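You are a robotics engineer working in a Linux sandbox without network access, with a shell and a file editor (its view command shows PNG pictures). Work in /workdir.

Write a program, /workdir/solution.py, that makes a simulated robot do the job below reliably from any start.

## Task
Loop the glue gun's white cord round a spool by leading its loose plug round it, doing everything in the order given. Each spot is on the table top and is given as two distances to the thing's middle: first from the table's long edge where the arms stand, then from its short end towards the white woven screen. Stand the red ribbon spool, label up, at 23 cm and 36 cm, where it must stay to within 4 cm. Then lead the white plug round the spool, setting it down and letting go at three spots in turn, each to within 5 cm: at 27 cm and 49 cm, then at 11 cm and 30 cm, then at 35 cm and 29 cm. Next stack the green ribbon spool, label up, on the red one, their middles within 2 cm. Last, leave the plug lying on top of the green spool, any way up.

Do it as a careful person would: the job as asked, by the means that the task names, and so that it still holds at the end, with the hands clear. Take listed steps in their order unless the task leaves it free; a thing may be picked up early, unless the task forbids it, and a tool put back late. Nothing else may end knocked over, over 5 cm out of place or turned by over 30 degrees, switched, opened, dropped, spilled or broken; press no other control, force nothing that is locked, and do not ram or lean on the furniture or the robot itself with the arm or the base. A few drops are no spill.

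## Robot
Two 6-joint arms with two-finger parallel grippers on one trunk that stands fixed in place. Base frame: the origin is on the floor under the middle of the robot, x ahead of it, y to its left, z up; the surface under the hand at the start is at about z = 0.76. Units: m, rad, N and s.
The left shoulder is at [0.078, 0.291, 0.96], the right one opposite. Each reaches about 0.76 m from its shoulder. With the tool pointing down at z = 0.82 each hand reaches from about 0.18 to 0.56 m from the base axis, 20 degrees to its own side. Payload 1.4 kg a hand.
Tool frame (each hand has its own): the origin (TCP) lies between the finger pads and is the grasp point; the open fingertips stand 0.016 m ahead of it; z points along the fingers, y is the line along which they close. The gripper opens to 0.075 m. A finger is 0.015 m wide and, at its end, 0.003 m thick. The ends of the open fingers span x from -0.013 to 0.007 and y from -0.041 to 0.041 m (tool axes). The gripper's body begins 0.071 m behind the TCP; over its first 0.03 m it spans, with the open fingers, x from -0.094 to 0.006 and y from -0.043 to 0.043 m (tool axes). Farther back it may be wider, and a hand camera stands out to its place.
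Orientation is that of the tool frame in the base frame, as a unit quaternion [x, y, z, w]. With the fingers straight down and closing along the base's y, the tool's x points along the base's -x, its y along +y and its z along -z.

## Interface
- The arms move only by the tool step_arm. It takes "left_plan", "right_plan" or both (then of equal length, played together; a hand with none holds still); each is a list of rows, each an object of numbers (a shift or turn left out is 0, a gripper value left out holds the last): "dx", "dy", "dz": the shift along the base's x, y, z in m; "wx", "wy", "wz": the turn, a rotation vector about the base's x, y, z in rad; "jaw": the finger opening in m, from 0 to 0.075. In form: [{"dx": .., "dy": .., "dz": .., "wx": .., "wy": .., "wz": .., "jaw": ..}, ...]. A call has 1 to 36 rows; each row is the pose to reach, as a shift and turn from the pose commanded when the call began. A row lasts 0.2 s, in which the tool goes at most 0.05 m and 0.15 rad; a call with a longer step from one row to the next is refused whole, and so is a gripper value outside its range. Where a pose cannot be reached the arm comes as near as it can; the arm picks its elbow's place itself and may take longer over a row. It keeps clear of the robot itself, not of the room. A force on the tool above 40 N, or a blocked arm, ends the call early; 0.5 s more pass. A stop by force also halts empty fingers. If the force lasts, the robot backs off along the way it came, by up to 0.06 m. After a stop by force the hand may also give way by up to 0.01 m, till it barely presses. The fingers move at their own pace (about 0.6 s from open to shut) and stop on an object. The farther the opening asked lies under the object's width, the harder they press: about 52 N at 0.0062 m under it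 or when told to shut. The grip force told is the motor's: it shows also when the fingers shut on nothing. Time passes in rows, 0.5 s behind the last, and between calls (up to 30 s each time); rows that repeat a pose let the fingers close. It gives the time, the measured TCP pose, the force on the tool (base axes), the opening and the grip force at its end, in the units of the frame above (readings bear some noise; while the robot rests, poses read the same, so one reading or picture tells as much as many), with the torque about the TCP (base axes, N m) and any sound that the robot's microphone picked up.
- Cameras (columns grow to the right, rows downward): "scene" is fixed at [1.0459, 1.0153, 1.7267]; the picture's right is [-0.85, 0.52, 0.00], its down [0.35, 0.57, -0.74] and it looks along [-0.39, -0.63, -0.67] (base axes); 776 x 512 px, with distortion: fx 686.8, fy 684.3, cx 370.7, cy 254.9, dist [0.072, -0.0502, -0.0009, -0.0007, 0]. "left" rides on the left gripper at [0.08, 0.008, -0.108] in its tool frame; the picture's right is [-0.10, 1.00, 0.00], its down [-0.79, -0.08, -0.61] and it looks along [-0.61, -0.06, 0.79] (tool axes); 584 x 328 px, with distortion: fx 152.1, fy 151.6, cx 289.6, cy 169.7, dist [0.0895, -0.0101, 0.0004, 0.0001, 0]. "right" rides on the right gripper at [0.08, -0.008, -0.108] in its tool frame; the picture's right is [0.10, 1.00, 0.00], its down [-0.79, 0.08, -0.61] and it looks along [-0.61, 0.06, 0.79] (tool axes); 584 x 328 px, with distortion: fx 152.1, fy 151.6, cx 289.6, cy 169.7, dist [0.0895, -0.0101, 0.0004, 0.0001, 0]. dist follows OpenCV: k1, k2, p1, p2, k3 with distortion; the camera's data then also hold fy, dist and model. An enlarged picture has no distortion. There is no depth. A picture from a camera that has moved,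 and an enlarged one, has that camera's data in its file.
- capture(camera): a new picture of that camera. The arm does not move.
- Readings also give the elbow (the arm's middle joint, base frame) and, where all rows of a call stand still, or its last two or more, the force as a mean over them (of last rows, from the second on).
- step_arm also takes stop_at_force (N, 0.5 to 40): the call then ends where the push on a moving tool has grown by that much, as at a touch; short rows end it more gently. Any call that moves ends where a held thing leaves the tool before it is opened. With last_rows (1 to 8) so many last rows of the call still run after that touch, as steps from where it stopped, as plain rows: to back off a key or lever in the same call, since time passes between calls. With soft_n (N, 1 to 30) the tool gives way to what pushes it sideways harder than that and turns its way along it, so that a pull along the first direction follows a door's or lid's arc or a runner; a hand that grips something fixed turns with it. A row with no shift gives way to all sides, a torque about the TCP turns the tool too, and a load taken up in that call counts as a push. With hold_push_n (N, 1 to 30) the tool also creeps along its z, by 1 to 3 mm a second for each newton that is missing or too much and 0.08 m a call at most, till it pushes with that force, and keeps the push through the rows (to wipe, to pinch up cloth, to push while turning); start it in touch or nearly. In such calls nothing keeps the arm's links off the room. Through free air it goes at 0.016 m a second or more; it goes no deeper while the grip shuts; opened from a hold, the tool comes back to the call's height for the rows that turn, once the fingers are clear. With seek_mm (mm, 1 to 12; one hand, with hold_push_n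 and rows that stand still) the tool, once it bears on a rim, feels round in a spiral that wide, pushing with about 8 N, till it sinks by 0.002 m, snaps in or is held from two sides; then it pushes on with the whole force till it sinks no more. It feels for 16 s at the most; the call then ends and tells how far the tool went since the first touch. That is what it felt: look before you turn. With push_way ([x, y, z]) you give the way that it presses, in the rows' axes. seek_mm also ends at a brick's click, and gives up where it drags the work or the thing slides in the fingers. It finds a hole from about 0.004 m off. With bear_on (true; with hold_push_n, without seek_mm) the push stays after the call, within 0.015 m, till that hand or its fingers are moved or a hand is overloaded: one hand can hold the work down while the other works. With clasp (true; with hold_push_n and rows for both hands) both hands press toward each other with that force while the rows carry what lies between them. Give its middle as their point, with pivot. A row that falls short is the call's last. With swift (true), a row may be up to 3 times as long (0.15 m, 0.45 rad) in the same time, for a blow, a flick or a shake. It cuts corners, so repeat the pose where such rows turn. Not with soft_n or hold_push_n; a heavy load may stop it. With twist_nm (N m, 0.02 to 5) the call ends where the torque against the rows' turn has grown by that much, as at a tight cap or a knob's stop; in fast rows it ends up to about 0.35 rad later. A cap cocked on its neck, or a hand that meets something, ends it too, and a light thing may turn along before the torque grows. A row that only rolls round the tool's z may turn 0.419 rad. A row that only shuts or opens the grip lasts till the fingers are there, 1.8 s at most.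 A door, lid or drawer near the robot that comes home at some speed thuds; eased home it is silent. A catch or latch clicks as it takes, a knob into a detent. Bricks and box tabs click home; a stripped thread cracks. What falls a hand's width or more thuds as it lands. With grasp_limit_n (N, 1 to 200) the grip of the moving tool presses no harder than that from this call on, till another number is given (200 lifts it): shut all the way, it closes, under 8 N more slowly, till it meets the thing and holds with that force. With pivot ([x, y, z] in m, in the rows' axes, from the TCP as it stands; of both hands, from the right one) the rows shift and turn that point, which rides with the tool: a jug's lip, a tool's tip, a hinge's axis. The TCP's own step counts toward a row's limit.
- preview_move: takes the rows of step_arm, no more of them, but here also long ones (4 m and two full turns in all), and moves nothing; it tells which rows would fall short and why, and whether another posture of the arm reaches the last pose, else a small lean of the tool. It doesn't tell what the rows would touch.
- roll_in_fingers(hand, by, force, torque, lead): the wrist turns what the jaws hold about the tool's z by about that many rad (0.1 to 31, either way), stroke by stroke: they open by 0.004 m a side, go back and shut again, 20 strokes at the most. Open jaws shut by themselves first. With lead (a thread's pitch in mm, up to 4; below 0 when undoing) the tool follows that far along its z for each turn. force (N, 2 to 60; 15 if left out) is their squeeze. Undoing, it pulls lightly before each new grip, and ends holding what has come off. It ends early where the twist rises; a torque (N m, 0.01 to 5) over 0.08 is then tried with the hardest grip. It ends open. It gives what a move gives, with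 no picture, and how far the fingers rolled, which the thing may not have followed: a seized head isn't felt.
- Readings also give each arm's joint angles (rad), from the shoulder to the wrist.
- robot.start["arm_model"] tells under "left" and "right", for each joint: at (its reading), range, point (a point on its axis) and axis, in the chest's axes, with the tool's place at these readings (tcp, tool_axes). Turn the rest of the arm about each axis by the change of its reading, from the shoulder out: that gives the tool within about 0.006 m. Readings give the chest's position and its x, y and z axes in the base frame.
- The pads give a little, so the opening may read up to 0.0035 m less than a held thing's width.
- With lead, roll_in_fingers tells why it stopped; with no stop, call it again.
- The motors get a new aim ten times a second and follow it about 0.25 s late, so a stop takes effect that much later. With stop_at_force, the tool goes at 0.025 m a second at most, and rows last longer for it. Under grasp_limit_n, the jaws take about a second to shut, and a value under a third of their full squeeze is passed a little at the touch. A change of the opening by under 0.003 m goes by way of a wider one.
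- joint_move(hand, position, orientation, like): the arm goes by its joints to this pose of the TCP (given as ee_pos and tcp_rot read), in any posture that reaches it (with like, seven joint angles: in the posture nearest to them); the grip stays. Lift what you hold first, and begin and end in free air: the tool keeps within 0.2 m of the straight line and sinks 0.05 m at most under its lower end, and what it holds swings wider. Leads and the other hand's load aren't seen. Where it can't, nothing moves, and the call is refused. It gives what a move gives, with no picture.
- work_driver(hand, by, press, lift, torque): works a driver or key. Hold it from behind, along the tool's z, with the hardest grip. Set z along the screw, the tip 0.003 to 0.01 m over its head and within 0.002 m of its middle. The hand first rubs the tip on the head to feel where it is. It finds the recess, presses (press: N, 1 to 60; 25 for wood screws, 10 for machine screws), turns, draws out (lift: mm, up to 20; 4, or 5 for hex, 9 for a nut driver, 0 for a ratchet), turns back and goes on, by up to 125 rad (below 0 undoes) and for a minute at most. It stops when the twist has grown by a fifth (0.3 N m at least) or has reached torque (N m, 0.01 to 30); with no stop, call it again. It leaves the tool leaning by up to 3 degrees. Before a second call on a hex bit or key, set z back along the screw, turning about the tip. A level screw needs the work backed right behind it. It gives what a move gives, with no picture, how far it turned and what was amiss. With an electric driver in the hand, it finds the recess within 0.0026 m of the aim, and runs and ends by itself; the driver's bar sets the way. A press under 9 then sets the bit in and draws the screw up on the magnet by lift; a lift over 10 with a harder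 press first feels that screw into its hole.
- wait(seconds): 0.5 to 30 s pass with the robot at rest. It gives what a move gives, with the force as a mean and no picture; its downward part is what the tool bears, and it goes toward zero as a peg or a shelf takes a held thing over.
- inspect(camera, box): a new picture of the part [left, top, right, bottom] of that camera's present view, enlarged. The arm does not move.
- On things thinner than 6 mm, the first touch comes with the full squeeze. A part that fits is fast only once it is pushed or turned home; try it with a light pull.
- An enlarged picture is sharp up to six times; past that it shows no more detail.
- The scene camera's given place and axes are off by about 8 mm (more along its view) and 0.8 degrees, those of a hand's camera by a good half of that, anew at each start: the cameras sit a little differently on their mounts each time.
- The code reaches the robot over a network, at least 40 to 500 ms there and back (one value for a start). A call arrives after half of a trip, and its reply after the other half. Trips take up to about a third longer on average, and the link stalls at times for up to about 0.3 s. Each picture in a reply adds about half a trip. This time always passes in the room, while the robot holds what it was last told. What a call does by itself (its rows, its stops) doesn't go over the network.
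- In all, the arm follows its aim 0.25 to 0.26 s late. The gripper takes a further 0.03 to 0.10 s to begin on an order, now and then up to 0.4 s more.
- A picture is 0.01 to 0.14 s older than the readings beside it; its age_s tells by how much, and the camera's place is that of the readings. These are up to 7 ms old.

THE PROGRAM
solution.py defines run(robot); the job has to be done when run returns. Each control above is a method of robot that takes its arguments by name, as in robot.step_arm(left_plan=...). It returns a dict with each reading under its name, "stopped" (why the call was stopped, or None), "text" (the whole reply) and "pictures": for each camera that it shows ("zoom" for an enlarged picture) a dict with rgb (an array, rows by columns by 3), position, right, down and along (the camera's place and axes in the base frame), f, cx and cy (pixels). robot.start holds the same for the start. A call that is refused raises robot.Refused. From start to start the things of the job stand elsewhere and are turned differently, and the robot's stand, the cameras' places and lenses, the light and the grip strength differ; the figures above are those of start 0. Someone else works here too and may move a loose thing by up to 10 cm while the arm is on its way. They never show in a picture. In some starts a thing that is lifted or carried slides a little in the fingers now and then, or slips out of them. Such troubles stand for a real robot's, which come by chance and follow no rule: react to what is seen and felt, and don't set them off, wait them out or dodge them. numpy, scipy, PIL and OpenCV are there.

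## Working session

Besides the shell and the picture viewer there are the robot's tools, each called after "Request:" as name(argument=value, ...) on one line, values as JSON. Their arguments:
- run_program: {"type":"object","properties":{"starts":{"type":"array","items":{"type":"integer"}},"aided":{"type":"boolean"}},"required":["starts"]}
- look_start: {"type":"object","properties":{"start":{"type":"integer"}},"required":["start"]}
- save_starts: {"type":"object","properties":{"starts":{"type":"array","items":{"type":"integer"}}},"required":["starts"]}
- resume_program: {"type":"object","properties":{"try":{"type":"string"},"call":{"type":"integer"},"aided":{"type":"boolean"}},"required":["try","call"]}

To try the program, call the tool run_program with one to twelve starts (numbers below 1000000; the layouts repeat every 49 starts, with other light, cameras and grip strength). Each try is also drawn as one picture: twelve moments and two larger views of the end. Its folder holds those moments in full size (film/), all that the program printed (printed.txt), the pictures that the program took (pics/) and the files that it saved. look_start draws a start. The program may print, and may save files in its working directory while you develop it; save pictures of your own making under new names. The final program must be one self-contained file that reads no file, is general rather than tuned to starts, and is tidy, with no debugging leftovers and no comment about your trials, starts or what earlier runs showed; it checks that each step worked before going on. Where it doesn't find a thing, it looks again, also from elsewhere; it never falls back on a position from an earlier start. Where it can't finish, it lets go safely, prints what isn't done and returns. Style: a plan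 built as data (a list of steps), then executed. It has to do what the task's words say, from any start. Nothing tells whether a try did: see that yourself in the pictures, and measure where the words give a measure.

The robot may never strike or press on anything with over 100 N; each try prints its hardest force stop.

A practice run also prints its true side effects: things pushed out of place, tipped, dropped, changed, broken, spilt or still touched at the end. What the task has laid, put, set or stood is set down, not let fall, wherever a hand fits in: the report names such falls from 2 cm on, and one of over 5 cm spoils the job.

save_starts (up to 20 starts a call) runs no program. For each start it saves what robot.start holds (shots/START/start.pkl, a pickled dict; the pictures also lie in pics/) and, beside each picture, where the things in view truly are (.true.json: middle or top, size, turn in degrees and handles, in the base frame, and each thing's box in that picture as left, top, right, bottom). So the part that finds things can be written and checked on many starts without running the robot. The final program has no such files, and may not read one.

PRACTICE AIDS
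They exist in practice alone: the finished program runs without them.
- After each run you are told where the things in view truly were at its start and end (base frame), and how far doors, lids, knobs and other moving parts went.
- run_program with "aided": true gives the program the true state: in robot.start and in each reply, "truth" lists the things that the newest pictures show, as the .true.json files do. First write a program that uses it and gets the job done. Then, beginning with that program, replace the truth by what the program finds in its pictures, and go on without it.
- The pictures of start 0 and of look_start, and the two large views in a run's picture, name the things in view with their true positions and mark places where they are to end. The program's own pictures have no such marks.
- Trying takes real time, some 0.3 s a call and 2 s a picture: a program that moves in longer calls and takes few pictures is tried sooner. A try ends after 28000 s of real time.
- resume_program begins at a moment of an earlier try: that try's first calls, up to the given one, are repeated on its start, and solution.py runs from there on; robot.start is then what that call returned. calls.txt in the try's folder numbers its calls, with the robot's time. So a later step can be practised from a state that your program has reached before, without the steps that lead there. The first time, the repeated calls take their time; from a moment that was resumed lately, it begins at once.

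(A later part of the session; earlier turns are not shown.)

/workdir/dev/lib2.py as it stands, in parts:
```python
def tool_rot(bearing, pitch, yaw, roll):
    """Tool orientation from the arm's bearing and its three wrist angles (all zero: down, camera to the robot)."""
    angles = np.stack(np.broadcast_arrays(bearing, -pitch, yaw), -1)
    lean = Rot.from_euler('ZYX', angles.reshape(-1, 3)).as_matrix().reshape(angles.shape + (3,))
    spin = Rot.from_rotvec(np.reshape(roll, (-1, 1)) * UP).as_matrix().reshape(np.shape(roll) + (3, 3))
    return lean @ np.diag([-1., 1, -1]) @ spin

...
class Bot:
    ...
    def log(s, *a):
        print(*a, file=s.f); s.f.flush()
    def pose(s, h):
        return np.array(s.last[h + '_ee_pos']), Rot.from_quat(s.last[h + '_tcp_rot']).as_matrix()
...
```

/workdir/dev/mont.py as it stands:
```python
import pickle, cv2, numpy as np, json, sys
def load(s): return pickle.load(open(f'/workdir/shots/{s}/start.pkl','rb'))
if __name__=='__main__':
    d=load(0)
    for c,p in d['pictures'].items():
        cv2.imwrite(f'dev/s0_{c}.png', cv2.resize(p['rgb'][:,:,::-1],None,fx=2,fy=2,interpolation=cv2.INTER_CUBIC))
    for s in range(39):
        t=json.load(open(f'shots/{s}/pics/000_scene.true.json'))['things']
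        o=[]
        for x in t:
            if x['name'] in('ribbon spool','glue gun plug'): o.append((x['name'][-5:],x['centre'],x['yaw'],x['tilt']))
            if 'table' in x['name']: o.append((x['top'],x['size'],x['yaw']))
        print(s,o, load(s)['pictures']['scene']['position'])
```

```bash
cd /workdir; cat > dev/sheet.py <<'E'
import sys,pickle,cv2,numpy as np
def sheet(ims,out,w=380,cols=5,labels=None):
    o=[]
    for i,im in enumerate(ims):
        if im.ndim==2: im=np.dstack([im]*3)
        h=int(w*0.66); s=min(w/im.shape[1],h/im.shape[0])
        im=cv2.resize(np.ascontiguousarray(im[:,:,::-1]),(int(im.shape[1]*s),int(im.shape[0]*s)),interpolation=cv2.INTER_AREA)
        im=np.pad(im,((0,h-im.shape[0]),(0,w-im.shape[1]),(0,0)))
        cv2.putText(im,str(labels[i] if labels else i),(3,14),0,0.45,(255,0,255),1); o.append(im)
    while len(o)%cols: o.append(o[0]*0)
    cv2.imwrite(out,np.vstack([np.hstack(o[i:i+cols]) for i in range(0,len(o),cols)]))
if __name__=='__main__':
    D=pickle.load(open(sys.argv[1]+'/data.pkl','rb'))
    idx=[i for i,d in enumerate(D) if len(sys.argv)<3 or eval(sys.argv[2])]
    sheet([D[i]['pic']['rgb'] for i in idx],'/workdir/dev/a.png',w=300,cols=6,labels=[f"{i} {D[i]['cam']} {D[i]['tag']}" for i in idx])
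E
python3 dev/sheet.py runs/007_start0; grep -n "" runs/007_start0/log.txt | sed -n '52,64p;92,104p' | cut -c1-150
```

```text
52:right t 60.8 to [ 0.471 -0.045  0.87 ] err [ -2.7  -1.2 -61.8] [ 0.1 -0.1 -0.1] F [9.2, 3.2, -3.7] op 0.0604 0.1 None 
53:right t 63.7 to [ 0.482 -0.044  0.87 ] err [-36.3 -13.1 -40.4] [ 27.9 -32.1 133.3] F [8.2, 1.9, -0.1] op 0.0602 0.0 None 
54:right t 68.7 to [ 0.482 -0.044  0.87 ] err [19.9  9.3  2. ] [ 2.1 -3.4 -0. ] F [5.5, 2.0, -0.8] op 0.0602 0.0 None 
55:right t 69.7 to [ 0.482 -0.044  0.87 ] err [-8.7 -3.8 -1.8] [-1.1  1.7  0.3] F [7.3, 3.1, -0.1] op 0.0602 0.1 None 
56:right t 71.2 to [ 0.482 -0.044  0.825] err [-13.4  -7.3   0.4] [-1.6  3.  -0.2] F [-4.7, -2.7, -0.5] op 0.0602 0.1 None 
57:right t 72.2 to [ 0.482 -0.044  0.825] err [3.3 1.5 7.9] [ 0.4 -0.8 -0. ] F [-10.5, -5.8, -0.4] op 0.0602 0.0 None 
58:right t 73.3 to [ 0.482 -0.044  0.825] err [-1.8 -1.5 -3.6] [-0.3  0.5 -0. ] F [-5.8, -2.2, -0.3] op 0.0602 0.0 None 
59:right t 74.3 to [ 0.482 -0.044  0.825] err [0.2 0.9 1. ] [ 0.2 -0.2  0.1] F [-4.8, -2.6, -0.1] op 0.0602 0.0 None 
60:right t 76.0 to [ 0.482 -0.044  0.795] err [2.4 1.6 6.2] [ 0.4 -0.7 -0. ] F [0.4, 0.3, 2.3] op 0.0602 0.1 None 
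61:right t 77.0 to [ 0.482 -0.044  0.795] err [-1.7 -0.3 -4. ] [-0.3  0.5 -0. ] F [-6.0, -3.1, 1.6] op 0.0602 0.0 None 
62:right t 78.0 to [ 0.482 -0.044  0.795] err [-1.  -0.2 -2.7] [-0.2  0.4 -0. ] F [-3.9, -2.4, 0.4] op 0.0602 0.0 None 
63:right t 79.0 to [ 0.482 -0.044  0.795] err [ 0.2 -0.  -2.8] [ 0.1  0.1 -0. ] F [3.2, 2.0, 0.3] op 0.0602 0.0 None 
64:right jaw 0.0 0.0293 30.2 None
92:left jaw 0.06 0.0604 0.1 None
93:left t 122.3 to [0.552 0.162 0.869] err [-1.   0.6 -7.5] [ 0.3  0.9 -0.3] F [-1.1, 0.3, -2.1] op 0.0604 0.1 None 
94:   TRUTH [('spool', [0.28, 0.157, 0.777], 97.0, 0), (' plug', [0.549, 0.161, 0.78], 143.0, 3), ('spool', [0.334, -0.108, 0.777], 39.0, 0)]
95:SPOOL left 6.000000000000001
96:right t 123.8 to [ 0.24 -0.4   1.  ] err [-1.7 -0.1 -0.3] [-0.1  0.3  0. ] F [-3.5, 1.3, -3.1] op 0.075 0.1 None 
97:left t 126.9 to [ 0.334 -0.108  0.843] err [ 0.6 -4.3  8.3] [-0.4 -0.8  0.1] F [-1.0, 1.9, 0.7] op 0.075 0.1 None 
98:left t 127.9 to [ 0.334 -0.108  0.843] err [-1.2  1.2 -4.4] [1.1 0.2 0.1] F [2.9, -4.3, 1.1] op 0.075 0.1 None 
99:left t 128.9 to [ 0.334 -0.108  0.843] err [-2.4  2.5 -7.7] [1.  0.7 0.3] F [0.6, -1.0, -1.2] op 0.075 0.0 None 
100:left t 130.1 to [ 0.334 -0.108  0.819] err [ 0.2 -0.2  1.4] [-0.2 -0.1 -0.4] F [4.0, -6.1, -0.9] op 0.075 0.2 None 
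101:left t 133.2 to [ 0.334 -0.108  0.783] err [ 0.6 -1.9 17.1] [-1.3 -0.4  0. ] F [-4.3, 6.4, 1.6] op 0.075 0.1 None 
102:left t 134.2 to [ 0.334 -0.108  0.783] err [ 0.3 -2.3 16. ] [-1.2 -0.4 -0.2] F [-2.7, 4.4, 6.7] op 0.075 0.1 None 
103:left t 135.2 to [ 0.334 -0.108  0.783] err [ 0.1 -2.4 15. ] [-0.5  0.3 -0.2] F [-2.5, 3.2, 10.8] op 0.075 0.0 None 
104:left t 136.2 to [ 0.334 -0.108  0.783] err [-1.1 -2.9 13.2] [-1.   1.1 -0.3] F [-0.8, 0.4, 15.0] op 0.075 0.0 None 
```

View /workdir/dev/a.png

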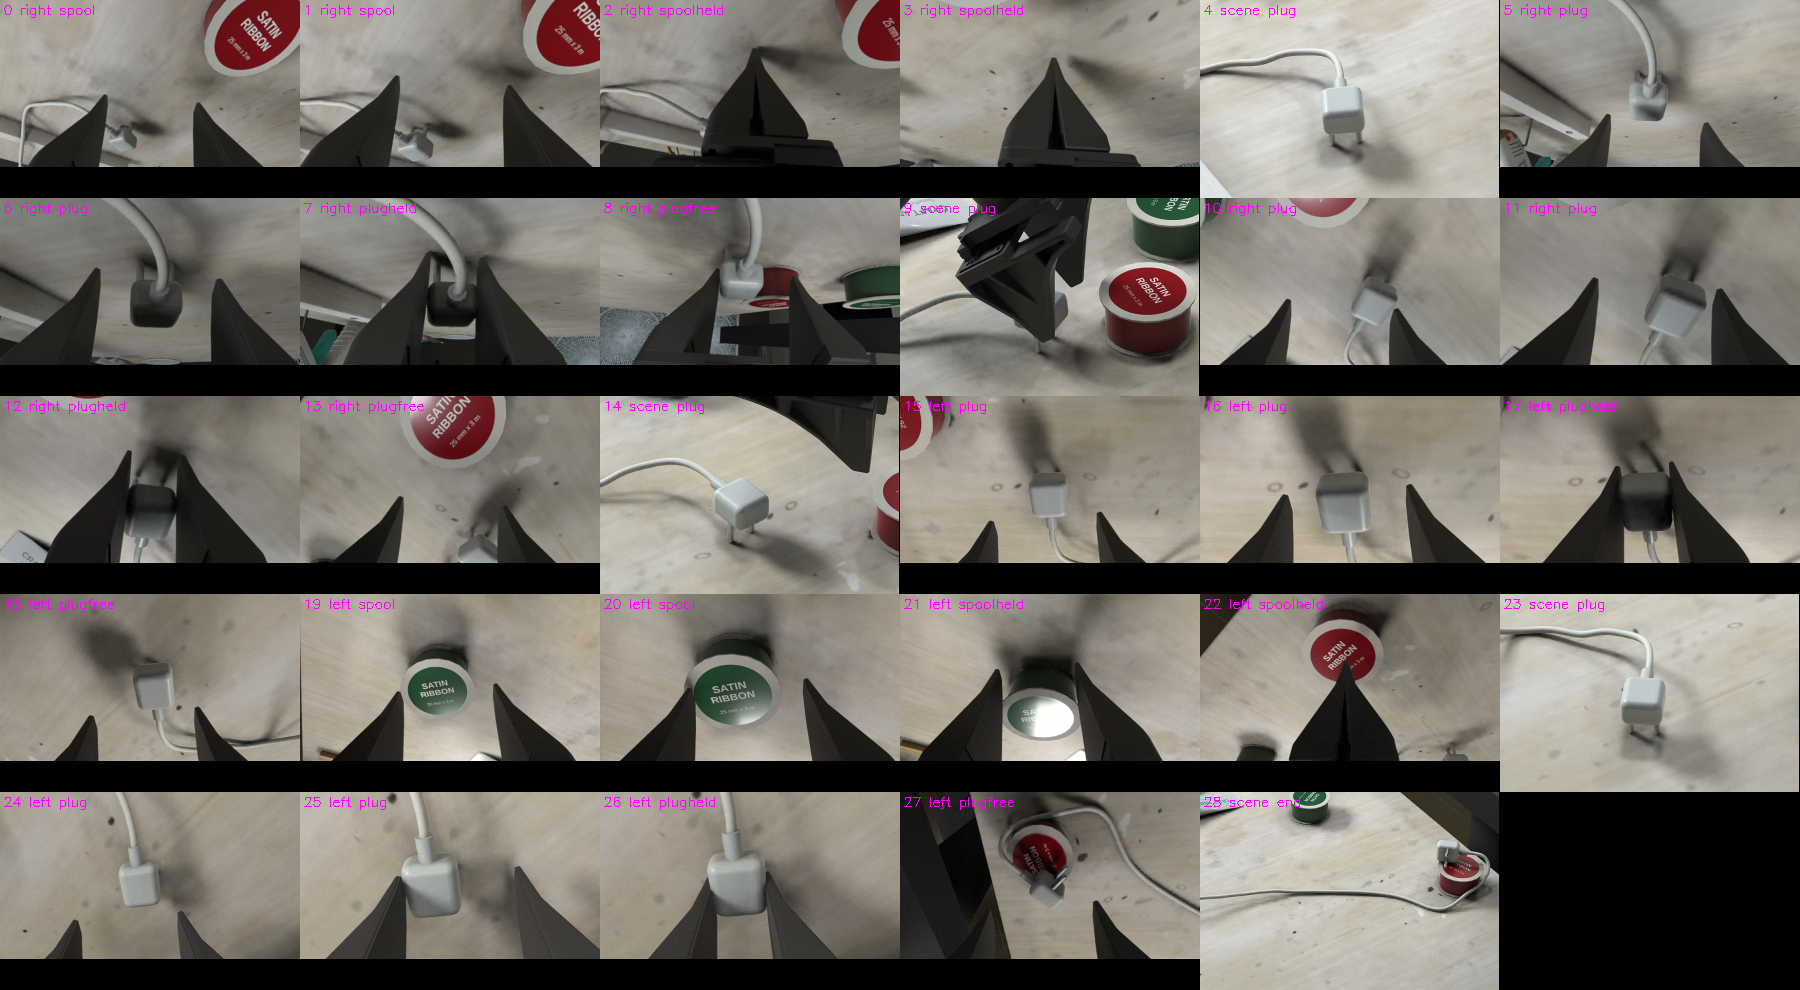

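```bash
cd /workdir; sed -n '38,51p;65,76p' runs/007_start0/log.txt | cut -c1-150; cat > dev/t.py <<'E'
import pickle,numpy as np
np.set_printoptions(precision=3,suppress=True,linewidth=200)
D=pickle.load(open('/workdir/runs/007_start0/data.pkl','rb'))
for i,d in enumerate(D):
    if d['pose'] is None or i<5: continue
    T=d['truth']; pl=[t for t in T if t['name']=='glue gun plug']
    print(i,d['tag'],d['pose'][0],d['pose'][1][:,2],d['pose'][1][:,0],[(t['centre'],t['yaw']) for t in pl])
E
python3 dev/t.py
```

```text
right jaw 0.0 0.0295 30.1 None
   TRUTH [('spool', [0.411, -0.021, 0.777], 85.0, 0), (' plug', [0.61, -0.019, 0.781], 156.0, 4), ('spool', [0.334, -0.108, 0.777], 39.0, 0)]
right t 51.6 to [ 0.474 -0.045  0.803] err [  6.4   0.  -13.7] [-0.8 -1.5 -0.4] F [7.6, 3.3, -2.8] op 0.0293 29.6 None 
right t 52.6 to [ 0.474 -0.045  0.803] err [ 8.3  4.8 -1.6] [ 1.1 -2.4  0.2] F [-3.6, -0.9, -3.9] op 0.0293 30.3 None 
right t 53.6 to [ 0.474 -0.045  0.803] err [10.8  5.3  1.1] [ 1.5 -3.   0.1] F [-5.9, -0.8, -3.5] op 0.0293 30.4 None 
right t 54.6 to [ 0.474 -0.045  0.803] err [ 5.   2.5 -3.8] [ 0.9 -1.6  0. ] F [-8.4, -1.1, -3.7] op 0.0293 30.7 None 
right t 56.0 to [ 0.474 -0.045  0.79 ] err [-0.3  1.5  4.3] [ 0.6 -0.4  0.1] F [3.5, 2.9, -2.4] op 0.0293 29.7 None 
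   TRUTH [('spool', [0.411, -0.021, 0.777], 85.0, 0), (' plug', [0.464, -0.039, 0.793], -139.0, 6), ('spool', [0.334, -0.108, 0.777], 39.0, 0)]
right jaw 0.06 0.0604 0.0 None
right t 58.1 to [ 0.49  -0.064  0.857] err [-18.4  18.4 -60.3] [ 0.4 -0.  -0.1] F [8.7, 3.7, -3.8] op 0.0604 0.4 None 
   TRUTH [('spool', [0.41, -0.021, 0.777], 85.0, 0), (' plug', [0.484, -0.046, 0.781], -146.0, 5), ('spool', [0.334, -0.108, 0.777], 39.0, 0)]
   TRUTH [('spool', [0.41, -0.021, 0.777], 85.0, 0), (' plug', [0.484, -0.046, 0.781], -146.0, 5), ('spool', [0.334, -0.108, 0.777], 39.0, 0)]
PLUG right cost 4.4999999999997655 mis 1.999999999999765 tilt 0.0 turn 5.999999999999994 want -4.000000000000005
left t 60.0 to [0.24 0.4  0.98] err [ 0.8  0.3 -0.6] [-0.3  0.  -0.2] F [2.7, 0.7, 2.0] op 0.075 0.0 None 
   TRUTH [('spool', [0.41, -0.021, 0.777], 85.0, 0), (' plug', [0.498, -0.076, 0.781], -148.0, 6), ('spool', [0.334, -0.108, 0.777], 39.0, 0)]
right t 86.2 to [0.308 0.152 0.807] err [3.4 0.2 4. ] [ 0.5 -0.7 -0.3] F [5.2, 6.4, 0.3] op 0.0291 28.7 None 
right t 87.2 to [0.308 0.152 0.807] err [ 0.6 -1.6  0.5] [-0.4 -0.1 -0.2] F [-3.4, -5.5, -0.4] op 0.0291 29.1 None 
right t 88.2 to [0.308 0.152 0.807] err [ 0.2  0.8 -1.8] [ 0.2  0.2 -0. ] F [2.0, 1.7, 0.2] op 0.0291 28.8 None 
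right t 89.2 to [0.308 0.152 0.807] err [-0.1 -0.3 -2.2] [-0.1  0.   0.1] F [2.1, 2.5, 0.3] op 0.0291 29.1 None 
right t 90.6 to [0.308 0.152 0.794] err [-0.5  0.3  6.2] [ 0.  -0.   0.1] F [-2.6, -4.5, 0.7] op 0.0291 29.1 None 
   TRUTH [('spool', [0.28, 0.157, 0.777], 97.0, 0), (' plug', [0.335, 0.113, 0.787], -139.0, 6), ('spool', [0.334, -0.108, 0.777], 39.0, 0)]
right jaw 0.06 0.06 0.0 None
right t 93.7 to [0.308 0.152 0.87 ] err [-1.9 -1.1 -9.6] [-0.5  0.3  0.2] F [-2.4, -3.8, -1.0] op 0.06 0.0 None 
   TRUTH [('spool', [0.28, 0.157, 0.777], 97.0, 0), (' plug', [0.394, 0.094, 0.78], -175.0, 1), ('spool', [0.334, -0.108, 0.777], 39.0, 0)]
   TRUTH [('spool', [0.28, 0.157, 0.777], 97.0, 0), (' plug', [0.394, 0.094, 0.78], -175.0, 1), ('spool', [0.334, -0.108, 0.777], 39.0, 0)]
PLUG left cost 10.999999999998806 mis 0.9999999999988067 tilt 0.0 turn -45.00000000000001 want -85.0
5 plug [ 0.594 -0.047  0.849] [ 0.235  0.561 -0.794] [-0.329 -0.723 -0.608] [([0.61, -0.019, 0.78], 156.0)]
6 plug [ 0.599 -0.042  0.809] [ 0.246  0.555 -0.795] [-0.328 -0.724 -0.607] [([0.61, -0.019, 0.78], 156.0)]
7 plugheld [ 0.608 -0.025  0.789] [ 0.254  0.558 -0.79 ] [-0.325 -0.72  -0.613] [([0.61, -0.019, 0.781], 156.0)]
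8 plugfree [ 0.471 -0.045  0.797] [-0.394  0.478 -0.785] [ 0.506 -0.6   -0.62 ] [([0.484, -0.046, 0.781], -146.0)]
10 plug [ 0.473 -0.047  0.868] [-0.03  -0.019 -0.999] [-0.591  0.806  0.002] [([0.503, -0.061, 0.78], -161.0)]
11 plug [ 0.482 -0.043  0.826] [ 0.004  0.003 -1.   ] [-0.589  0.808  0.   ] [([0.503, -0.061, 0.78], -161.0)]
12 plugheld [ 0.482 -0.043  0.793] [-0.002  0.001 -1.   ] [-0.588  0.809  0.002] [([0.498, -0.076, 0.781], -148.0)]
13 plugfree [0.306 0.151 0.86 ] [-0.006 -0.008 -1.   ] [-0.672  0.741 -0.002] [([0.394, 0.094, 0.78], -175.0)]
15 plug [0.393 0.097 0.869] [-0.003 -0.    -1.   ] [-0.106  0.994  0.   ] [([0.394, 0.094, 0.78], -175.0)]
16 plug [0.394 0.098 0.823] [ 0.008  0.003 -1.   ] [-0.102  0.995  0.002] [([0.394, 0.094, 0.78], -175.0)]
17 plugheld [0.393 0.097 0.792] [-0.006 -0.003 -1.   ] [-0.103  0.995 -0.003] [([0.397, 0.094, 0.781], -175.0)]
18 plugfree [0.551 0.163 0.862] [-0.016  0.006 -1.   ] [ 0.634  0.774 -0.006] [([0.549, 0.161, 0.78], 143.0)]
19 spool [ 0.332 -0.105  0.835] [ 0.047 -0.07  -0.996] [-0.559  0.825 -0.084] [([0.549, 0.161, 0.78], 143.0)]
20 spool [ 0.334 -0.108  0.82 ] [ 0.06  -0.091 -0.994] [-0.548  0.829 -0.109] [([0.549, 0.161, 0.78], 143.0)]
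21 spoolheld [ 0.329 -0.115  0.796] [ 0.021 -0.122 -0.992] [-0.552  0.826 -0.113] [([0.549, 0.161, 0.78], 143.0)]
22 spoolheld [0.28  0.156 0.828] [ 0.083 -0.058 -0.995] [-0.835  0.54  -0.101] [([0.549, 0.161, 0.78], 143.0)]
24 plug [0.555 0.153 0.865] [ 0.098 -0.016 -0.995] [-0.642 -0.765 -0.051] [([0.549, 0.161, 0.78], 143.0)]
25 plug [0.539 0.16  0.813] [-0.034  0.005 -0.999] [-0.584 -0.812  0.016] [([0.549, 0.161, 0.78], 143.0)]
26 plugheld [0.552 0.158 0.805] [ 0.027 -0.004 -1.   ] [-0.589 -0.808 -0.012] [([0.547, 0.162, 0.785], 144.0)]
27 plugfree [0.278 0.163 0.931] [-0.016  0.013 -1.   ] [-0.017  1.     0.013] [([0.279, 0.138, 0.811], -134.0)]
```

```bash
cd /workdir; cat > dev/exp2.py <<'E'
def run(robot):
    b=Bot(robot); h='right'
    c,Rc=b.pose(h)
    def to(p,R=None,n=None,hold=0,tag=''):
        nonlocal c,Rc
        p=np.array(p,float); R=Rc if R is None else R
        d=p-c; w=Rot.from_matrix(R@Rc.T).as_rotvec()
        n=n or int(max(1,np.ceil(max(np.linalg.norm(d)/0.03,np.linalg.norm(w)/0.1))))
        rows=[dict(zip(('dx','dy','dz','wx','wy','wz'),map(float,np.r_[d,w]*i/n))) for i in list(range(1,n+1))+[n]*hold]
        b.last=robot.step_arm(right_plan=rows); c,Rc=p,R
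        o=[np.round((b.pose(h)[0]-c)*1000,1)]
        for k in range(2):
            b.last=robot.wait(seconds=0.7); o.append(np.round((b.pose(h)[0]-c)*1000,1))
        b.log(np.round(d*1000),*o,np.round(np.degrees(Rot.from_matrix(b.pose(h)[1]@Rc.T).as_rotvec()),1),b.last['right_ft_force'])
    to([0.48,-0.1,0.88],tool_rot(0.4,0.3,0,0))
    for d in ([0,0,-30],[0,0,-2],[0,0,-2],[0,0,-2],[0,0,2],[0,0,2],[0,0,2],[0,0,2],[0,0,2],[0,0,30],[0,0,-2],[0,0,-3],[0,0,0],[0,3,0],[0,3,0],[0,-3,0],[0,-3,0],[0,-3,0],[3,0,0],[3,0,0],[-3,0,0],[-3,0,0],[-3,0,0],[0,30,0],[0,-30,0],[30,0,0],[-30,0,0]):
        to(c+np.array(d)/1000)
    for k in range(2):
        to(c+[0,0,-0.03],n=6); to(c+[0,0,0.03],n=6)
E
cat dev/lib0.py dev/lib1.py dev/lib2.py dev/exp2.py > solution.py
```

```text
(no output)
```

Request:
run_program(starts=[1])

```text
start 1: the program ran to its end; ended at 117 s after 96 calls; force stops 0; side effects: none; picture: runs/008_start1/film.png
truly, at the start (base frame, m): ribbon spool middle [0.468, -0.167, 0.777], turned 1.0 degrees; craft table far end top [0.55, 0.18, 0.76], turned 0.0 degrees; glue gun plug middle [0.653, -0.094, 0.78], turned 67.0 degrees; craft table top [0.66, -0.55, 0.76], turned 0.0 degrees; ribbon spool middle [0.336, -0.186, 0.777], turned 48.0 degrees; small wooden block middle [0.25, -0.38, 0.765], turned 0.0 degrees; small wooden block middle [0.33, -0.38, 0.765], turned 0.0 degrees; small wooden block middle [0.41, -0.38, 0.765], turned 0.0 degrees; craft adhesive tube middle [0.52, -0.28, 0.771], turned 90.0 degrees; adhesive tube cap middle [0.582, -0.28, 0.779], turned 90.0 degrees; small wooden block middle [0.45, -0.46, 0.765], turned 0.0 degrees; wooden plaque middle [0.55, -0.38, 0.767], turned 0.0 degrees; candle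 holder middle [0.318, -0.556, 0.822], turned 0.0 degrees
truly, at the end (base frame, m): ribbon spool middle [0.468, -0.167, 0.777], turned 1.0 degrees; craft table far end top [0.55, 0.18, 0.76], turned 0.0 degrees; glue gun plug middle [0.653, -0.094, 0.78], turned 67.0 degrees; craft table top [0.66, -0.55, 0.76], turned 0.0 degrees; ribbon spool middle [0.336, -0.186, 0.777], turned 48.0 degrees; craft adhesive tube middle [0.52, -0.28, 0.771], turned 90.0 degrees; adhesive tube cap middle [0.582, -0.28, 0.779], turned 90.0 degrees; wooden slat middle [0.723, -0.18, 0.773], turned 90.0 degrees; small wooden block middle [0.41, -0.38, 0.765], turned 0.0 degrees; wooden plaque middle [0.55, -0.38, 0.767], turned 0.0 degrees; small wooden block middle [0.33, -0.38, 0.765], turned 0.0 degrees; glue gun stand middle [0.802, -0.037, 0.778], turned to -0.0 degrees (shut 0.0, open 120.0); small wooden block middle [0.25, -0.38, 0.765], turned 0.0 degrees; small wooden block middle [0.45, -0.46, 0.765], turned 0.0 degrees; hot glue gun middle [0.821, 0.031, 0.792], turned 74.0 degrees; glue gun trigger middle [0.823, 0.036, 0.812], turned to -0.0 degrees (shut 0.0, open 20.0)
truly, parts that move: glue gun stand turns from 0 (shut) to 120 (open) degrees: -0 at the start, -0 to -0 on the way, -0 at the end; glue gun trigger turns from 0 (shut) to 20 (open) degrees: -0 at the start, -0 to -0 on the way, -0 at the end; loaded glue stick slides from 0 (shut) to 134 (open) mm: 0 at the start, 0 to 0 on the way, 0 at the end
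```

```bash
cd /workdir; cat runs/008_start1/log.txt
```

```text
[ 197.   76. -145.] [-2.7 -1.2  3.8] [-2.3 -1.1  3.9] [-2.2 -1.   3.9] [ 0.1 -0.2 -0.2] [-5.1, -2.5, -1.6]
[  0.   0. -30.] [1.1 0.4 7.2] [0.8 0.6 7. ] [0.8 0.6 6.9] [ 0.3 -0.7 -0.1] [0.0, -0.1, 2.0]
[ 0.  0. -2.] [0.7 0.5 6.9] [0.7 0.5 6.9] [0.6 0.5 6.8] [ 0.3 -0.6 -0.1] [-0.2, -0.7, 1.0]
[ 0.  0. -2.] [1.3 1.  6.9] [1.3 0.8 6.9] [1.3 0.8 6.8] [ 0.3 -0.7 -0. ] [0.1, -0.1, 2.3]
[ 0.  0. -2.] [1.1 0.9 6.7] [1.  0.9 6.7] [1.  0.9 6.6] [ 0.3 -0.6 -0. ] [0.3, 0.3, 2.2]
[0. 0. 2.] [1.  0.7 4.5] [1.  0.7 4.5] [1.  0.7 4.5] [ 0.3 -0.6 -0. ] [-3.7, -1.8, 0.8]
[0. 0. 2.] [1.  0.5 2.8] [0.9 0.6 2.6] [0.9 0.6 2.6] [ 0.3 -0.6 -0. ] [-2.6, -1.1, 0.1]
[0. 0. 2.] [-0.5  0.1  0.6] [-0.3 -0.2  0.4] [-0.3 -0.2  0.5] [ 0.1 -0.4 -0.1] [-3.4, -1.4, -0.2]
[0. 0. 2.] [-0.9 -0.5 -1.1] [-0.8 -0.5 -1.1] [-0.7 -0.4 -1. ] [ 0.1 -0.2 -0. ] [-3.1, -2.3, -0.9]
[0. 0. 2.] [-0.4 -0.2 -1.1] [-0.4 -0.2 -1.2] [-0.3 -0.2 -1.1] [ 0.1 -0.2 -0. ] [-1.9, -1.2, -0.9]
[ 0.  0. 30.] [ -2.6  -1.7 -10.5] [-2.5 -1.1 -9.9] [-2.4 -1.1 -9.8] [-0.5  0.9 -0.1] [0.9, 0.8, -2.3]
[ 0.  0. -2.] [-2.5 -0.9 -7.8] [-2.4 -0.8 -7.7] [-2.3 -0.8 -7.5] [-0.5  0.8  0. ] [1.2, 0.2, -1.2]
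[ 0.  0. -3.] [-1.1 -0.5 -4.5] [-1.1 -0.4 -4.3] [-1.1 -0.4 -4.3] [-0.3  0.5 -0.1] [3.8, 1.8, 0.1]
[0. 0. 0.] [-1.1 -0.4 -4.3] [-1.1 -0.4 -4.2] [-1.2 -0.4 -4.2] [-0.3  0.5 -0.1] [2.8, 1.1, -0.6]
[0. 3. 0.] [-1.7 -2.3 -4.4] [-1.6 -2.3 -4.2] [-1.6 -2.2 -4.2] [-0.3  0.6  0. ] [-0.3, -0.5, -1.0]
[0. 3. 0.] [-1.8 -2.2 -2.9] [-1.8 -2.1 -2.8] [-1.7 -2.  -2.7] [-0.1  0.3  0.3] [-2.9, -1.1, -0.6]
[ 0. -3.  0.] [-1.2  0.2 -2.7] [-1.  -0.1 -2.7] [-1.  -0.1 -2.6] [-0.   0.3  0.2] [-0.4, 0.0, -0.5]
[ 0. -3.  0.] [-0.3  2.1 -2.4] [-0.4  2.  -2.4] [-0.4  2.  -2.4] [-0.1  0.3  0.1] [2.6, 1.4, 0.1]
[ 0. -3.  0.] [-1.5  1.  -4.6] [-1.5  0.9 -4.6] [-1.5  0.9 -4.6] [-0.3  0.6  0. ] [4.8, 2.3, -0.8]
[3. 0. 0.] [-3.7 -0.5 -4.8] [-3.6 -0.5 -4.7] [-3.5 -0.5 -4.6] [-0.4  0.6 -0.1] [-1.8, -1.0, -1.2]
[3. 0. 0.] [-0.5  1.6  3.4] [-0.4  1.6  3.5] [-0.3  1.5  3.5] [ 0.1 -0.5 -0. ] [-5.1, -2.6, -2.1]
[-3.  0.  0.] [1.3 0.8 2.1] [1.3 0.7 2. ] [1.3 0.7 1.9] [-0.  -0.2 -0.1] [1.9, 2.1, 0.9]
[-3.  0.  0.] [-0.1 -0.7 -3. ] [-0.2 -0.7 -3. ] [-0.2 -0.7 -3. ] [-0.4  0.6 -0.1] [3.9, 2.1, 0.9]
[-3.  0.  0.] [-0.4 -1.4 -5. ] [-0.5 -1.4 -5. ] [-0.5 -1.4 -5. ] [-0.6  0.9  0. ] [4.8, 3.5, 0.1]
[ 0. 30.  0.] [0.9 0.  6.3] [0.5 0.7 6.3] [0.5 0.7 6.3] [ 0.7 -0.6  0.3] [-4.7, -3.4, -0.7]
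[  0. -30.   0.] [-2.6 -0.7 -8.9] [-2.3 -1.2 -9.1] [-2.3 -1.2 -9.1] [-0.8  1.4 -0.2] [5.3, 2.6, 0.8]
[30.  0.  0.] [-1.1 -0.3  2.7] [-1.  -0.3  2.9] [-0.9 -0.3  2.9] [-0.1 -0.4 -0.3] [-6.3, -3.0, -0.5]
[-30.   0.   0.] [-0.2 -1.6 -4.3] [-1.  -1.6 -4.6] [-1.1 -1.6 -4.6] [-0.4  0.9  0. ] [5.1, 1.7, 0.8]
[  0.   0. -30.] [ 1.9 -0.5  7.1] [ 1.8 -0.5  7.1] [ 1.7 -0.5  7. ] [ 0.4 -0.5  0.1] [0.1, -0.3, 1.5]
[ 0.  0. 30.] [-1.7 -1.5 -8.1] [-1.7 -1.5 -8.2] [-1.6 -1.5 -8. ] [-0.4  0.9  0. ] [-0.3, -1.1, -2.7]
[  0.   0. -30.] [2.  0.2 6.8] [2.  0.2 6.8] [1.9 0.2 6.7] [ 0.4 -0.5  0.1] [-1.0, 0.2, 1.7]
[ 0.  0. 30.] [-2.6 -2.1 -9.7] [-2.5 -2.1 -9.6] [-2.5 -2.  -9.5] [-0.4  1.   0. ] [0.7, 0.4, -1.7]
```

```bash
cd /workdir; mkdir -p src; cat > src/a_head.py <<'E'
"""Loop the glue gun's cord round the red spool, stack the green spool on it and lay the plug on top."""
from collections import namedtuple

import cv2
import numpy as np
from scipy import ndimage
from scipy.spatial.transform import Rotation

UP = np.array([0.0, 0.0, 1.0])
FLAT = np.array([1.0, 1.0, 0.0])
TABLE_Z = 0.76

# Sizes of the things, in metres.
SPOOL_RADIUS, LABEL_RADIUS, SPOOL_HEIGHT = 0.035, 0.028, 0.034


def unit(v):
    return v / np.linalg.norm(v, axis=-1, keepdims=True)


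def gap(a, b):
    """Distance between places, seen from above."""
    return np.linalg.norm((np.asarray(a) - b)[..., :2], axis=-1)


def at_height(point, z):
    return np.array([point[0], point[1], z])


def wrap(angle):
    return (angle + np.pi) % (2 * np.pi) - np.pi


def heading(v):
    return np.arctan2(v[..., 1], v[..., 0])


def turn_z(angle):
    return Rotation.from_rotvec(np.multiply.outer(angle, UP)).as_matrix()


E
cat > src/b_view.py <<'E'
# ---------------------------------------------------------------- seeing

class View:
    """A picture together with the geometry of the camera that took it."""

    def __init__(self, picture, shift=0.0):
        self.rgb = picture["rgb"].astype(np.float32)
        self.position = np.array(picture["position"]) + shift
        self.axes = np.array([picture["right"], picture["down"], picture["along"]])
        self.focal = np.array([picture["f"], picture.get("fy", picture["f"])])
        self.centre = np.array([picture["cx"], picture["cy"]])
        self.dist = np.array(picture.get("dist", np.zeros(5)), float)
        self.size = np.array(self.rgb.shape[1::-1])

    def project(self, points):
        """Pixels of points in the base frame; those outside the lens's field land far off the picture."""
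        local = (points - self.position) @ self.axes.T
        x, y = np.moveaxis(local[..., :2] / np.maximum(local[..., 2:], 1e-6), -1, 0)
        r2 = x * x + y * y
        k1, k2, p1, p2, k3 = self.dist
        scale = 1 + r2 * (k1 + r2 * (k2 + r2 * k3))
        bent = np.stack([x * scale + 2 * p1 * x * y + p2 * (r2 + 2 * x * x),
                         y * scale + 2 * p2 * x * y + p1 * (r2 + 2 * y * y)], -1)
        field = 1.1 * np.sum((np.maximum(abs(self.centre), abs(self.size - self.centre)) / self.focal) ** 2)
        return np.where((r2 < field)[..., None], bent * self.focal + self.centre, -1e4)

    def rays(self, pixels):
        flat = (np.reshape(pixels, (-1, 1, 2)) - self.centre) / self.focal
        flat = cv2.undistortPoints(flat, np.eye(3), self.dist)[:, 0]
        return unit(np.c_[flat, np.ones(len(flat))] @ self.axes).reshape(np.shape(pixels)[:-1] + (3,))

    def at_level(self, point, z):
        """Where the line of sight through a point meets the level z."""
        return self.position + (point - self.position) * (z - self.position[2]) / (point[..., 2:] - self.position[2])

    def sample(self, points):
        """The picture resampled at a grid of points, and which of them it shows."""
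        pixels = self.project(points).astype(np.float32)
        shown = ((pixels >= 0) & (pixels <= self.size - 1)).all(-1)
        return cv2.remap(self.rgb, pixels, None, cv2.INTER_LINEAR, borderMode=cv2.BORDER_REPLICATE), shown

    def from_above(self, centre, half, step):
        """The level of centre seen from above, rows along x and columns along y: picture, shown, points."""
        x, y = (np.arange(-round(h / step), round(h / step) + 1) * step for h in np.broadcast_to(half, 2))
        points = centre + np.stack(np.meshgrid(x, y, [0.0], indexing="ij"), -1)[:, :, 0]
        return (*self.sample(points), points)


def blur(image, sigma):
    return cv2.GaussianBlur(image.astype(np.float32), (0, 0), sigma)


def correlate(image, kernel):
    return cv2.filter2D(image.astype(np.float32), -1, kernel.astype(np.float32), borderType=cv2.BORDER_CONSTANT)


def table_colour(view):
    """The colour of the bare table top in this picture."""
    rgb, shown, _ = view.from_above(np.array([0.45, 0.0, TABLE_Z]), (0.2, 0.3), 0.005)
    pixels = rgb[shown] if shown.sum() > 50 else view.rgb.reshape(-1, 3)
    light = pixels.sum(1)
    return np.median(pixels[light >= np.percentile(light, 40)], axis=0)


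def find_edge(points, weight, inward, spread=0.12):
    """The straight line through the most edge points, as (point on it, inward normal), or None."""
    best = (0.0, None, None)
    for angle in np.arange(-spread, spread, 0.003):
        normal = turn_z(angle) @ inward
        offsets = points @ normal
        votes, bins = np.histogram(offsets, np.arange(-1.5, 1.5, 0.002), weights=weight)
        votes = ndimage.uniform_filter1d(votes, 3) * 3
        if votes.max() > best[0]:
            best = (votes.max(), normal, bins[votes.argmax()] + 0.001)
    support, normal, offset = best
    if support < 0.15:
        return None
    on_line = points[abs(points @ normal - offset) < 0.004]
    middle = on_line.mean(0)
    across = np.r_[np.linalg.svd((on_line - middle)[:, :2], full_matrices=False)[2][1], 0.0]
    return middle, across * np.sign(across @ inward), support


def table_edges(view, inwards):
    """The table top's edges that face the given ways."""
    step = 0.003
    rgb, shown, points = view.from_above(np.array([0.55, -0.1, TABLE_Z]), (0.55, 0.9), step)
    tone = np.log(blur(rgb, 1.0) + 8) - np.log(table_colour(view) + 8)
    light = tone.mean(2)
    like_table = shown & (light > -0.75) & (np.ptp(tone, axis=2) < 0.22)
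    edges = []
    for inward in inwards:
        axis, sign = int(abs(inward[1])), int(inward.sum())
        rise = sign * np.gradient(light, axis=axis)
        inside = np.roll(ndimage.uniform_filter1d(like_table * 1.0, 13, axis), -9 * sign, axis)
        outside = np.roll(ndimage.uniform_filter1d(light, 9, axis), 6 * sign, axis)
        crest = (rise > 0.035) & (rise >= ndimage.maximum_filter1d(rise, 5, axis))
        crest &= (inside > 0.9) & (outside < np.roll(light, -4 * sign, axis) - 0.2)
        crest &= ndimage.binary_erosion(shown, iterations=3)
        edges.append(find_edge(points[crest], np.full(crest.sum(), step), inward))
    return edges


def colour_share(rgb, white, colour):
    """How red or green each pixel is, from 0 to 1."""
    r, g, b = np.moveaxis(rgb / white, -1, 0)
    if colour == "red":
        return np.clip(((r - np.maximum(g, b)) / (r + 0.1) - 0.12) / 0.2, 0, 1)
    return np.clip(((g - np.maximum(r, b - 0.03)) / (g + 0.1) - 0.04) / 0.1, 0, 1)


def ring(inner, outer):
    """An averaging kernel over a ring, radii in pixels."""
    n = int(outer) + 2
    radius = np.hypot(*np.mgrid[-n:n + 1, -n:n + 1])
    kernel = np.clip(radius - inner + 0.5, 0, 1) * np.clip(outer - radius + 0.5, 0, 1)
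    return kernel / kernel.sum()


def spot_spool(view, colour, white, centre, half):
    """Rough middle of the top of the spool of this colour within half of centre, or None."""
    step = 0.003
    rgb, shown, points = view.from_above(centre, half, step)
    share = colour_share(rgb, white, colour) * shown
    score = correlate(share, ring(-1, 0.028 / step)) - 2 * correlate(share, ring(0.075 / step, 0.09 / step))
    best = np.unravel_index(score.argmax(), score.shape)
    return points[best] if score[best] > 0.3 else None


def edge_tensor(rgb, sigma, floor):
    """Strength of edges (0 to 1) times cos and sin of twice their normal's angle, and the strength itself."""
    tone = np.log(blur(rgb, sigma) + 10)
    tone = np.dstack([tone.mean(2), 2 * (tone[..., 2] - tone[..., 0])])
    a, b = np.gradient(tone, axis=(0, 1))
    aa, bb, ab = (a * a).sum(2), (b * b).sum(2), (a * b).sum(2)
    norm = aa + bb + floor ** 2
    return (aa - bb) / norm, 2 * ab / norm, (aa + bb) / norm


def measure_spool(view, colour, white, guess):
    """Middle of a spool's top from its label and rim, whose size gives the distance; None if they don't show."""
    step = 0.0006
    rgb, shown, points = view.from_above(guess, 0.075, step)
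    cos2, sin2, _ = (part * shown for part in edge_tensor(rgb, 1.3, 0.02))
    share = colour_share(rgb, white, colour) * shown
    best = (0.0, None, None)
    for scale in np.arange(0.84, 1.17, 0.008):
        label, rim = LABEL_RADIUS * scale / step, SPOOL_RADIUS * scale / step
        score = 0.5 * (correlate(share, ring(label - 5, label - 2)) - correlate(share, ring(label + 2, rim - 2)))
        for radius, weight in ((label, 0.7), (rim, 0.3)):
            kernel = ring(radius - 0.7, radius + 0.7)
            n = len(kernel) // 2
            angle = 2 * np.arctan2(*np.mgrid[-n:n + 1, -n:n + 1][::-1])
            score += weight * (correlate(cos2, kernel * np.cos(angle)) + correlate(sin2, kernel * np.sin(angle)))
        if score.max() > best[0]:
            best = (score.max(), points[np.unravel_index(score.argmax(), score.shape)], scale)
    score, middle, scale = best
    if score < 0.3:
        return None
    return view.position + (middle - view.position) / scale, score


E
cat > dev/tv.py <<'E'
from mont import *
for f in ('a_head','b_view'): exec(open(f'/workdir/src/{f}.py').read())
np.set_printoptions(precision=1,suppress=True,linewidth=200)
E=[]
for s in range(49):
    d=load(s); v=View(d['pictures']['scene'])
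    T=json.load(open(f'/workdir/shots/{s}/pics/000_scene.true.json'))['things']
    far=[t for t in T if t['name']=='craft table far end'][0]['top']; corner=np.array([far[0]-0.35,far[1]+0.22,0.76])
    sp=sorted([np.array(t['centre']) for t in T if t['name']=='ribbon spool'],key=lambda c:-c[0])
    ed=table_edges(v,np.array([[1.,0,0],[0,-1,0],[-1,0,0]]))
    w=table_colour(v)
    o=[spot_spool(v,c,w,np.array([0.42,-0.05,0.794]),(0.3,0.4)) for c in('red','green')]
    m=[measure_spool(v,c,w,g) if g is not None else None for c,g in zip(('red','green'),o)]
    if any(e is None for e in ed[:2]) or any(x is None for x in m): print(s,'FAIL',[e is None for e in ed],[x is None for x in o],[x is None for x in m]); continue
    m2=[v.at_level(x[0],0.794) for x in m]
    (p1,n1,s1),(p2,n2,s2)=ed[:2]
    rel=np.array([(m2[0]-p1)@n1,-(m2[0]-p2)@n2])-(sp[0]-corner)[:2]
    goal=np.linalg.solve(np.array([n1[:2],n2[:2]]),[p1@n1+0.23,p2@n2+0.36])
    ge=goal-(corner[:2]+[0.23,-0.36]); se=(m2[0]-sp[0])[:2]
    E.append(np.r_[ge,ge-se])
    print(s,'sup %.2f %.2f'%(s1,s2),'ang %.1f %.1f'%(np.degrees(heading(n1)),np.degrees(heading(n2))+90),'goal',ge*1000,'red',se*1000,'green',(m2[1]-sp[1])[:2]*1000,'rel',(ge-se)*1000,'sc %.2f %.2f'%(m[0][1],m[1][1]), 'w %.3f'%((ed[2][0]-p1)@n1) if ed[2] else None)
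print(np.mean(E,0)*1000,np.std(E,0)*1000,np.abs(E).max(0)*1000)
E
cd dev; time python3 tv.py
```

```text
0 sup 1.11 0.68 ang 0.9 0.5 goal [11.1 -0.9] red [13.4  8.8] green [16.4  8.8] rel [-2.3 -9.7] sc 1.32 1.32 w 0.698
1 sup 0.97 0.38 ang 1.9 0.0 goal [-38.2  84.7] red [-17.4  42. ] green [-21.6  41.8] rel [-20.8  42.7] sc 1.31 1.22 w 0.733
2 sup 1.09 0.68 ang -0.5 0.0 goal [-2.5 -9.4] red [  2. -13.] green [  0.6 -15. ] rel [-4.5  3.6] sc 1.32 1.29 w 0.713
3 sup 1.26 0.67 ang -0.8 0.0 goal [  6.6 -25.3] red [  6.2 -19.6] green [  7.6 -19.2] rel [ 0.4 -5.7] sc 1.33 1.25 w 0.704
4 sup 0.96 0.57 ang 1.1 -0.6 goal [-50.6  32.5] red [-32.   14.6] green [-35.6  10.6] rel [-18.6  17.9] sc 1.28 1.22 w 0.733
5 sup 1.01 0.59 ang 0.1 0.2 goal [-27.6   6.1] red [-20.4   1.4] green [-21.8  -0.6] rel [-7.2  4.7] sc 1.41 1.37 w 0.716
6 sup 1.04 0.47 ang -0.6 0.8 goal [ 22.4 -20.5] red [19. -8.] green [20.8 -7.6] rel [  3.4 -12.5] sc 1.37 1.38 w 0.696
7 sup 0.96 0.17 ang -0.2 5.4 goal [    1.7 -1342.5] red [  0.6 -38.8] green [  7.6 -32.8] rel [    1.1 -1303.7] sc 1.29 1.28 w 0.694
8 sup 1.03 0.63 ang 0.2 0.3 goal [-18.9   0.3] red [-11.  -3.] green [-11.4  -5. ] rel [-7.9  3.3] sc 1.34 1.23 w 0.717
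9 sup 0.99 0.65 ang -1.6 -0.4 goal [-13.6 -23.6] red [-15.8 -25. ] green [-19.6 -25. ] rel [2.2 1.4] sc 1.31 1.23 w 0.708
10 sup 0.68 0.66 ang -0.4 -0.5 goal [-23.4   6. ] red [-17.6   2. ] green [-18.4   1.8] rel [-5.8  4. ] sc 1.38 1.36 w 0.713
11 sup 0.95 0.71 ang 0.3 0.4 goal [-32.   -4.9] red [-21.8  -7.2] green [-24.4  -9.6] rel [-10.2   2.3] sc 1.25 1.24 w 0.721
12 sup 0.93 0.65 ang 1.4 -0.0 goal [24.8  9.7] red [54.2 38.8] green [29.6 27.4] rel [-29.4 -29.1] sc 0.62 1.18 w 0.680
13 sup 1.03 0.63 ang 0.2 0.9 goal [ 11.4 -34.3] red [  9.8 -23.8] green [ 15.4 -26.6] rel [  1.6 -10.5] sc 1.31 1.34 w 0.696
14 sup 1.11 0.69 ang 0.3 0.3 goal [-46.8 -13.1] red [-34.8 -18. ] green [ -9.  -10.2] rel [-12.    4.9] sc 1.34 0.51 w 0.722
15 sup 0.99 0.68 ang -0.3 0.0 goal [ 5.1 -1. ] red [36.8 14.8] green [7.4 2.2] rel [-31.7 -15.8] sc 0.56 1.01 w 0.702
16 sup 1.07 0.69 ang 0.8 0.5 goal [-1.7 -3.3] red [ 3.  -1.4] green [ 6.  -2.2] rel [-4.7 -1.9] sc 1.34 1.02 w 0.705
17 sup 0.99 0.52 ang 0.2 0.9 goal [ 6.3 -7.8] red [ 7.4 -6.4] green [ 8.6 -7.6] rel [-1.1 -1.4] sc 1.37 1.34 w 0.705
18 sup 0.91 0.61 ang 0.6 0.2 goal [-20.   13.5] red [-10.2   9. ] green [-14.8   8. ] rel [-9.8  4.5] sc 1.39 1.43 w 0.715
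19 sup 0.94 0.68 ang -0.5 0.2 goal [-11.  -13.7] red [ -7.8 -16.6] green [-10.6 -17.4] rel [-3.2  2.9] sc 1.31 1.31 w 0.711
20 sup 1.08 0.64 ang -1.2 -0.5 goal [1.9 6.8] red [0.8 8. ] green [-0.6  9.8] rel [ 1.1 -1.2] sc 1.31 1.27 w 0.706
21 sup 1.03 0.66 ang -1.4 -0.5 goal [-7.7 -5.8] red [-5.4 -6. ] green [26.8 11. ] rel [-2.3  0.2] sc 1.21 0.61 w 0.710
22 sup 0.72 0.65 ang -1.4 -0.8 goal [-13.8   3.5] red [-13.4   0.4] green [13.  15.8] rel [-0.4  3.1] sc 1.12 0.54 w 0.712
23 sup 1.08 0.65 ang -0.2 -0.3 goal [28.2 -0.5] red [21.6  4.2] green [26.8  7.6] rel [ 6.6 -4.7] sc 1.32 1.31 w 0.694
24 sup 0.92 0.53 ang -1.0 -0.5 goal [  2.2 -10.8] red [ 3.  -1.8] green [1.4 1. ] rel [-0.8 -9. ] sc 1.30 1.34 w 0.703
25 sup 1.17 0.66 ang -0.5 -0.5 goal [-15.6   4.2] red [-11.    0.4] green [-12.    2.4] rel [-4.6  3.8] sc 1.36 1.18 w 0.713
26 sup 1.09 0.68 ang -0.2 -0.1 goal [-22.2  12. ] red [-14.    6.6] green [-17.6   6.6] rel [-8.2  5.4] sc 1.33 0.62 w 0.716
27 sup 1.21 0.35 ang 0.4 -0.1 goal [-32.1 -22. ] red [-27.2 -15.4] green [-27.  -13.4] rel [-4.9 -6.6] sc 1.22 1.25 w 0.703
28 sup 0.86 0.69 ang 0.2 0.6 goal [-16.2  -8.5] red [ -5.  -19.2] green [ -7.2 -22.6] rel [-11.2  10.7] sc 1.34 1.31 w 0.724
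29 sup 1.02 0.69 ang -0.6 -0.3 goal [-19.4  -2. ] red [-13.2  -8. ] green [-16.   -8.4] rel [-6.2  6. ] sc 1.36 1.19 w 0.719
30 sup 0.88 0.65 ang -0.2 -0.4 goal [13.  10.9] red [11.  16.4] green [15. 20.] rel [ 2.  -5.5] sc 1.33 1.32 w 0.696
31 sup 0.97 0.50 ang 0.2 0.8 goal [  6.9 -15.6] red [ 7.2 -9.8] green [ 9.6 -9.4] rel [-0.3 -5.8] sc 1.32 1.30 w 0.701
32 sup 0.88 0.64 ang 0.0 0.5 goal [15.2 -6.7] red [42.8 11. ] green [16.6 -3.2] rel [-27.6 -17.7] sc 0.64 1.33 w 0.700
33 sup 1.07 0.54 ang 0.2 0.7 goal [-8. -9.] red [-5.4 -5.4] green [-4.4 -5.8] rel [-2.6 -3.6] sc 1.39 1.35 w 0.705
34 sup 1.06 0.66 ang -1.4 -0.4 goal [-33.8   2. ] red [-26.   -4.4] green [-33.2  -7.6] rel [-7.8  6.4] sc 1.36 0.67 w 0.727
35 sup 1.05 0.61 ang -0.7 -0.5 goal [19.1 30.2] red [23.8 16.8] green [20.  18.2] rel [-4.7 13.4] sc 1.38 1.37 w 0.717
36 sup 1.07 0.55 ang -0.1 0.9 goal [ 28.8 -15.9] red [25.2 -8.2] green [27.6 -7.8] rel [ 3.6 -7.7] sc 1.38 1.35 w 0.695
37 sup 0.88 0.48 ang -1.4 -0.4 goal [ 18.2 -37. ] red [ 17.  -17.4] green [ 16.2 -13. ] rel [  1.2 -19.6] sc 1.29 1.35 w 0.704
38 sup 1.09 0.65 ang -0.9 0.1 goal [ 17.3 -16. ] red [ 16.6 -11. ] green [ 16. -11.] rel [ 0.7 -5. ] sc 1.35 0.99 w 0.706
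39 sup 1.05 0.61 ang 0.2 0.2 goal [-17.4   1.4] red [-11.    0.2] green [-11.8  -0.4] rel [-6.4  1.2] sc 1.37 1.37 w 0.710
40 sup 0.76 0.69 ang -0.4 0.1 goal [-14.6   3.5] red [-5.8 -8.8] green [ -9.4 -13.2] rel [-8.8 12.3] sc 1.35 1.32 w 0.721
41 sup 0.77 0.68 ang -0.3 0.2 goal [-31.1   5.3] red [-26.4   8.4] green [-27.6   6.2] rel [-4.7 -3.1] sc 1.30 1.32 w 0.706
42 sup 0.87 0.61 ang -0.3 0.5 goal [ -3.5 -18.6] red [ -1.4 -18.2] green [ -1.8 -18.8] rel [-2.1 -0.4] sc 1.39 1.37 w 0.709
43 sup 1.34 0.32 ang 0.2 -0.2 goal [-11.1  20.4] red [-5.4 11.6] green [-5.8  9.6] rel [-5.7  8.8] sc 1.31 1.31 w 0.712
44 sup 1.12 0.67 ang 0.7 0.4 goal [20.   2.8] red [19.8 12.6] green [25. 16.] rel [ 0.2 -9.8] sc 1.33 1.17 w 0.692
45 sup 1.15 0.66 ang 0.4 0.5 goal [-1.3  1.1] red [ 5.8 -0.8] green [ 5.8 -2. ] rel [-7.1  1.9] sc 1.33 0.96 w 0.712
46 sup 1.17 0.26 ang 0.7 2.5 goal [-13.4   5.2] red [-7.6  7.8] green [-5.4  5.8] rel [-5.8 -2.6] sc 1.28 1.29 w 0.713
47 sup 1.05 0.66 ang -0.5 0.0 goal [22.2  8.4] red [20.6 13.8] green [22.  16.8] rel [ 1.6 -5.4] sc 1.31 1.18 w 0.698
48 sup 0.96 0.59 ang -0.9 0.4 goal [ 11. -21.] red [ 13.4 -18.6] green [ 10.6 -19.4] rel [-2.4 -2.4] sc 1.34 1.31 w 0.712
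[ -5.2 -29.   -5.5 -27.2] [ 20.  190.5   8.1 184.6] [  50.6 1342.5   31.7 1303.7]
real	1m56.072s
user	1m55.280s
sys	0m0.768s
```

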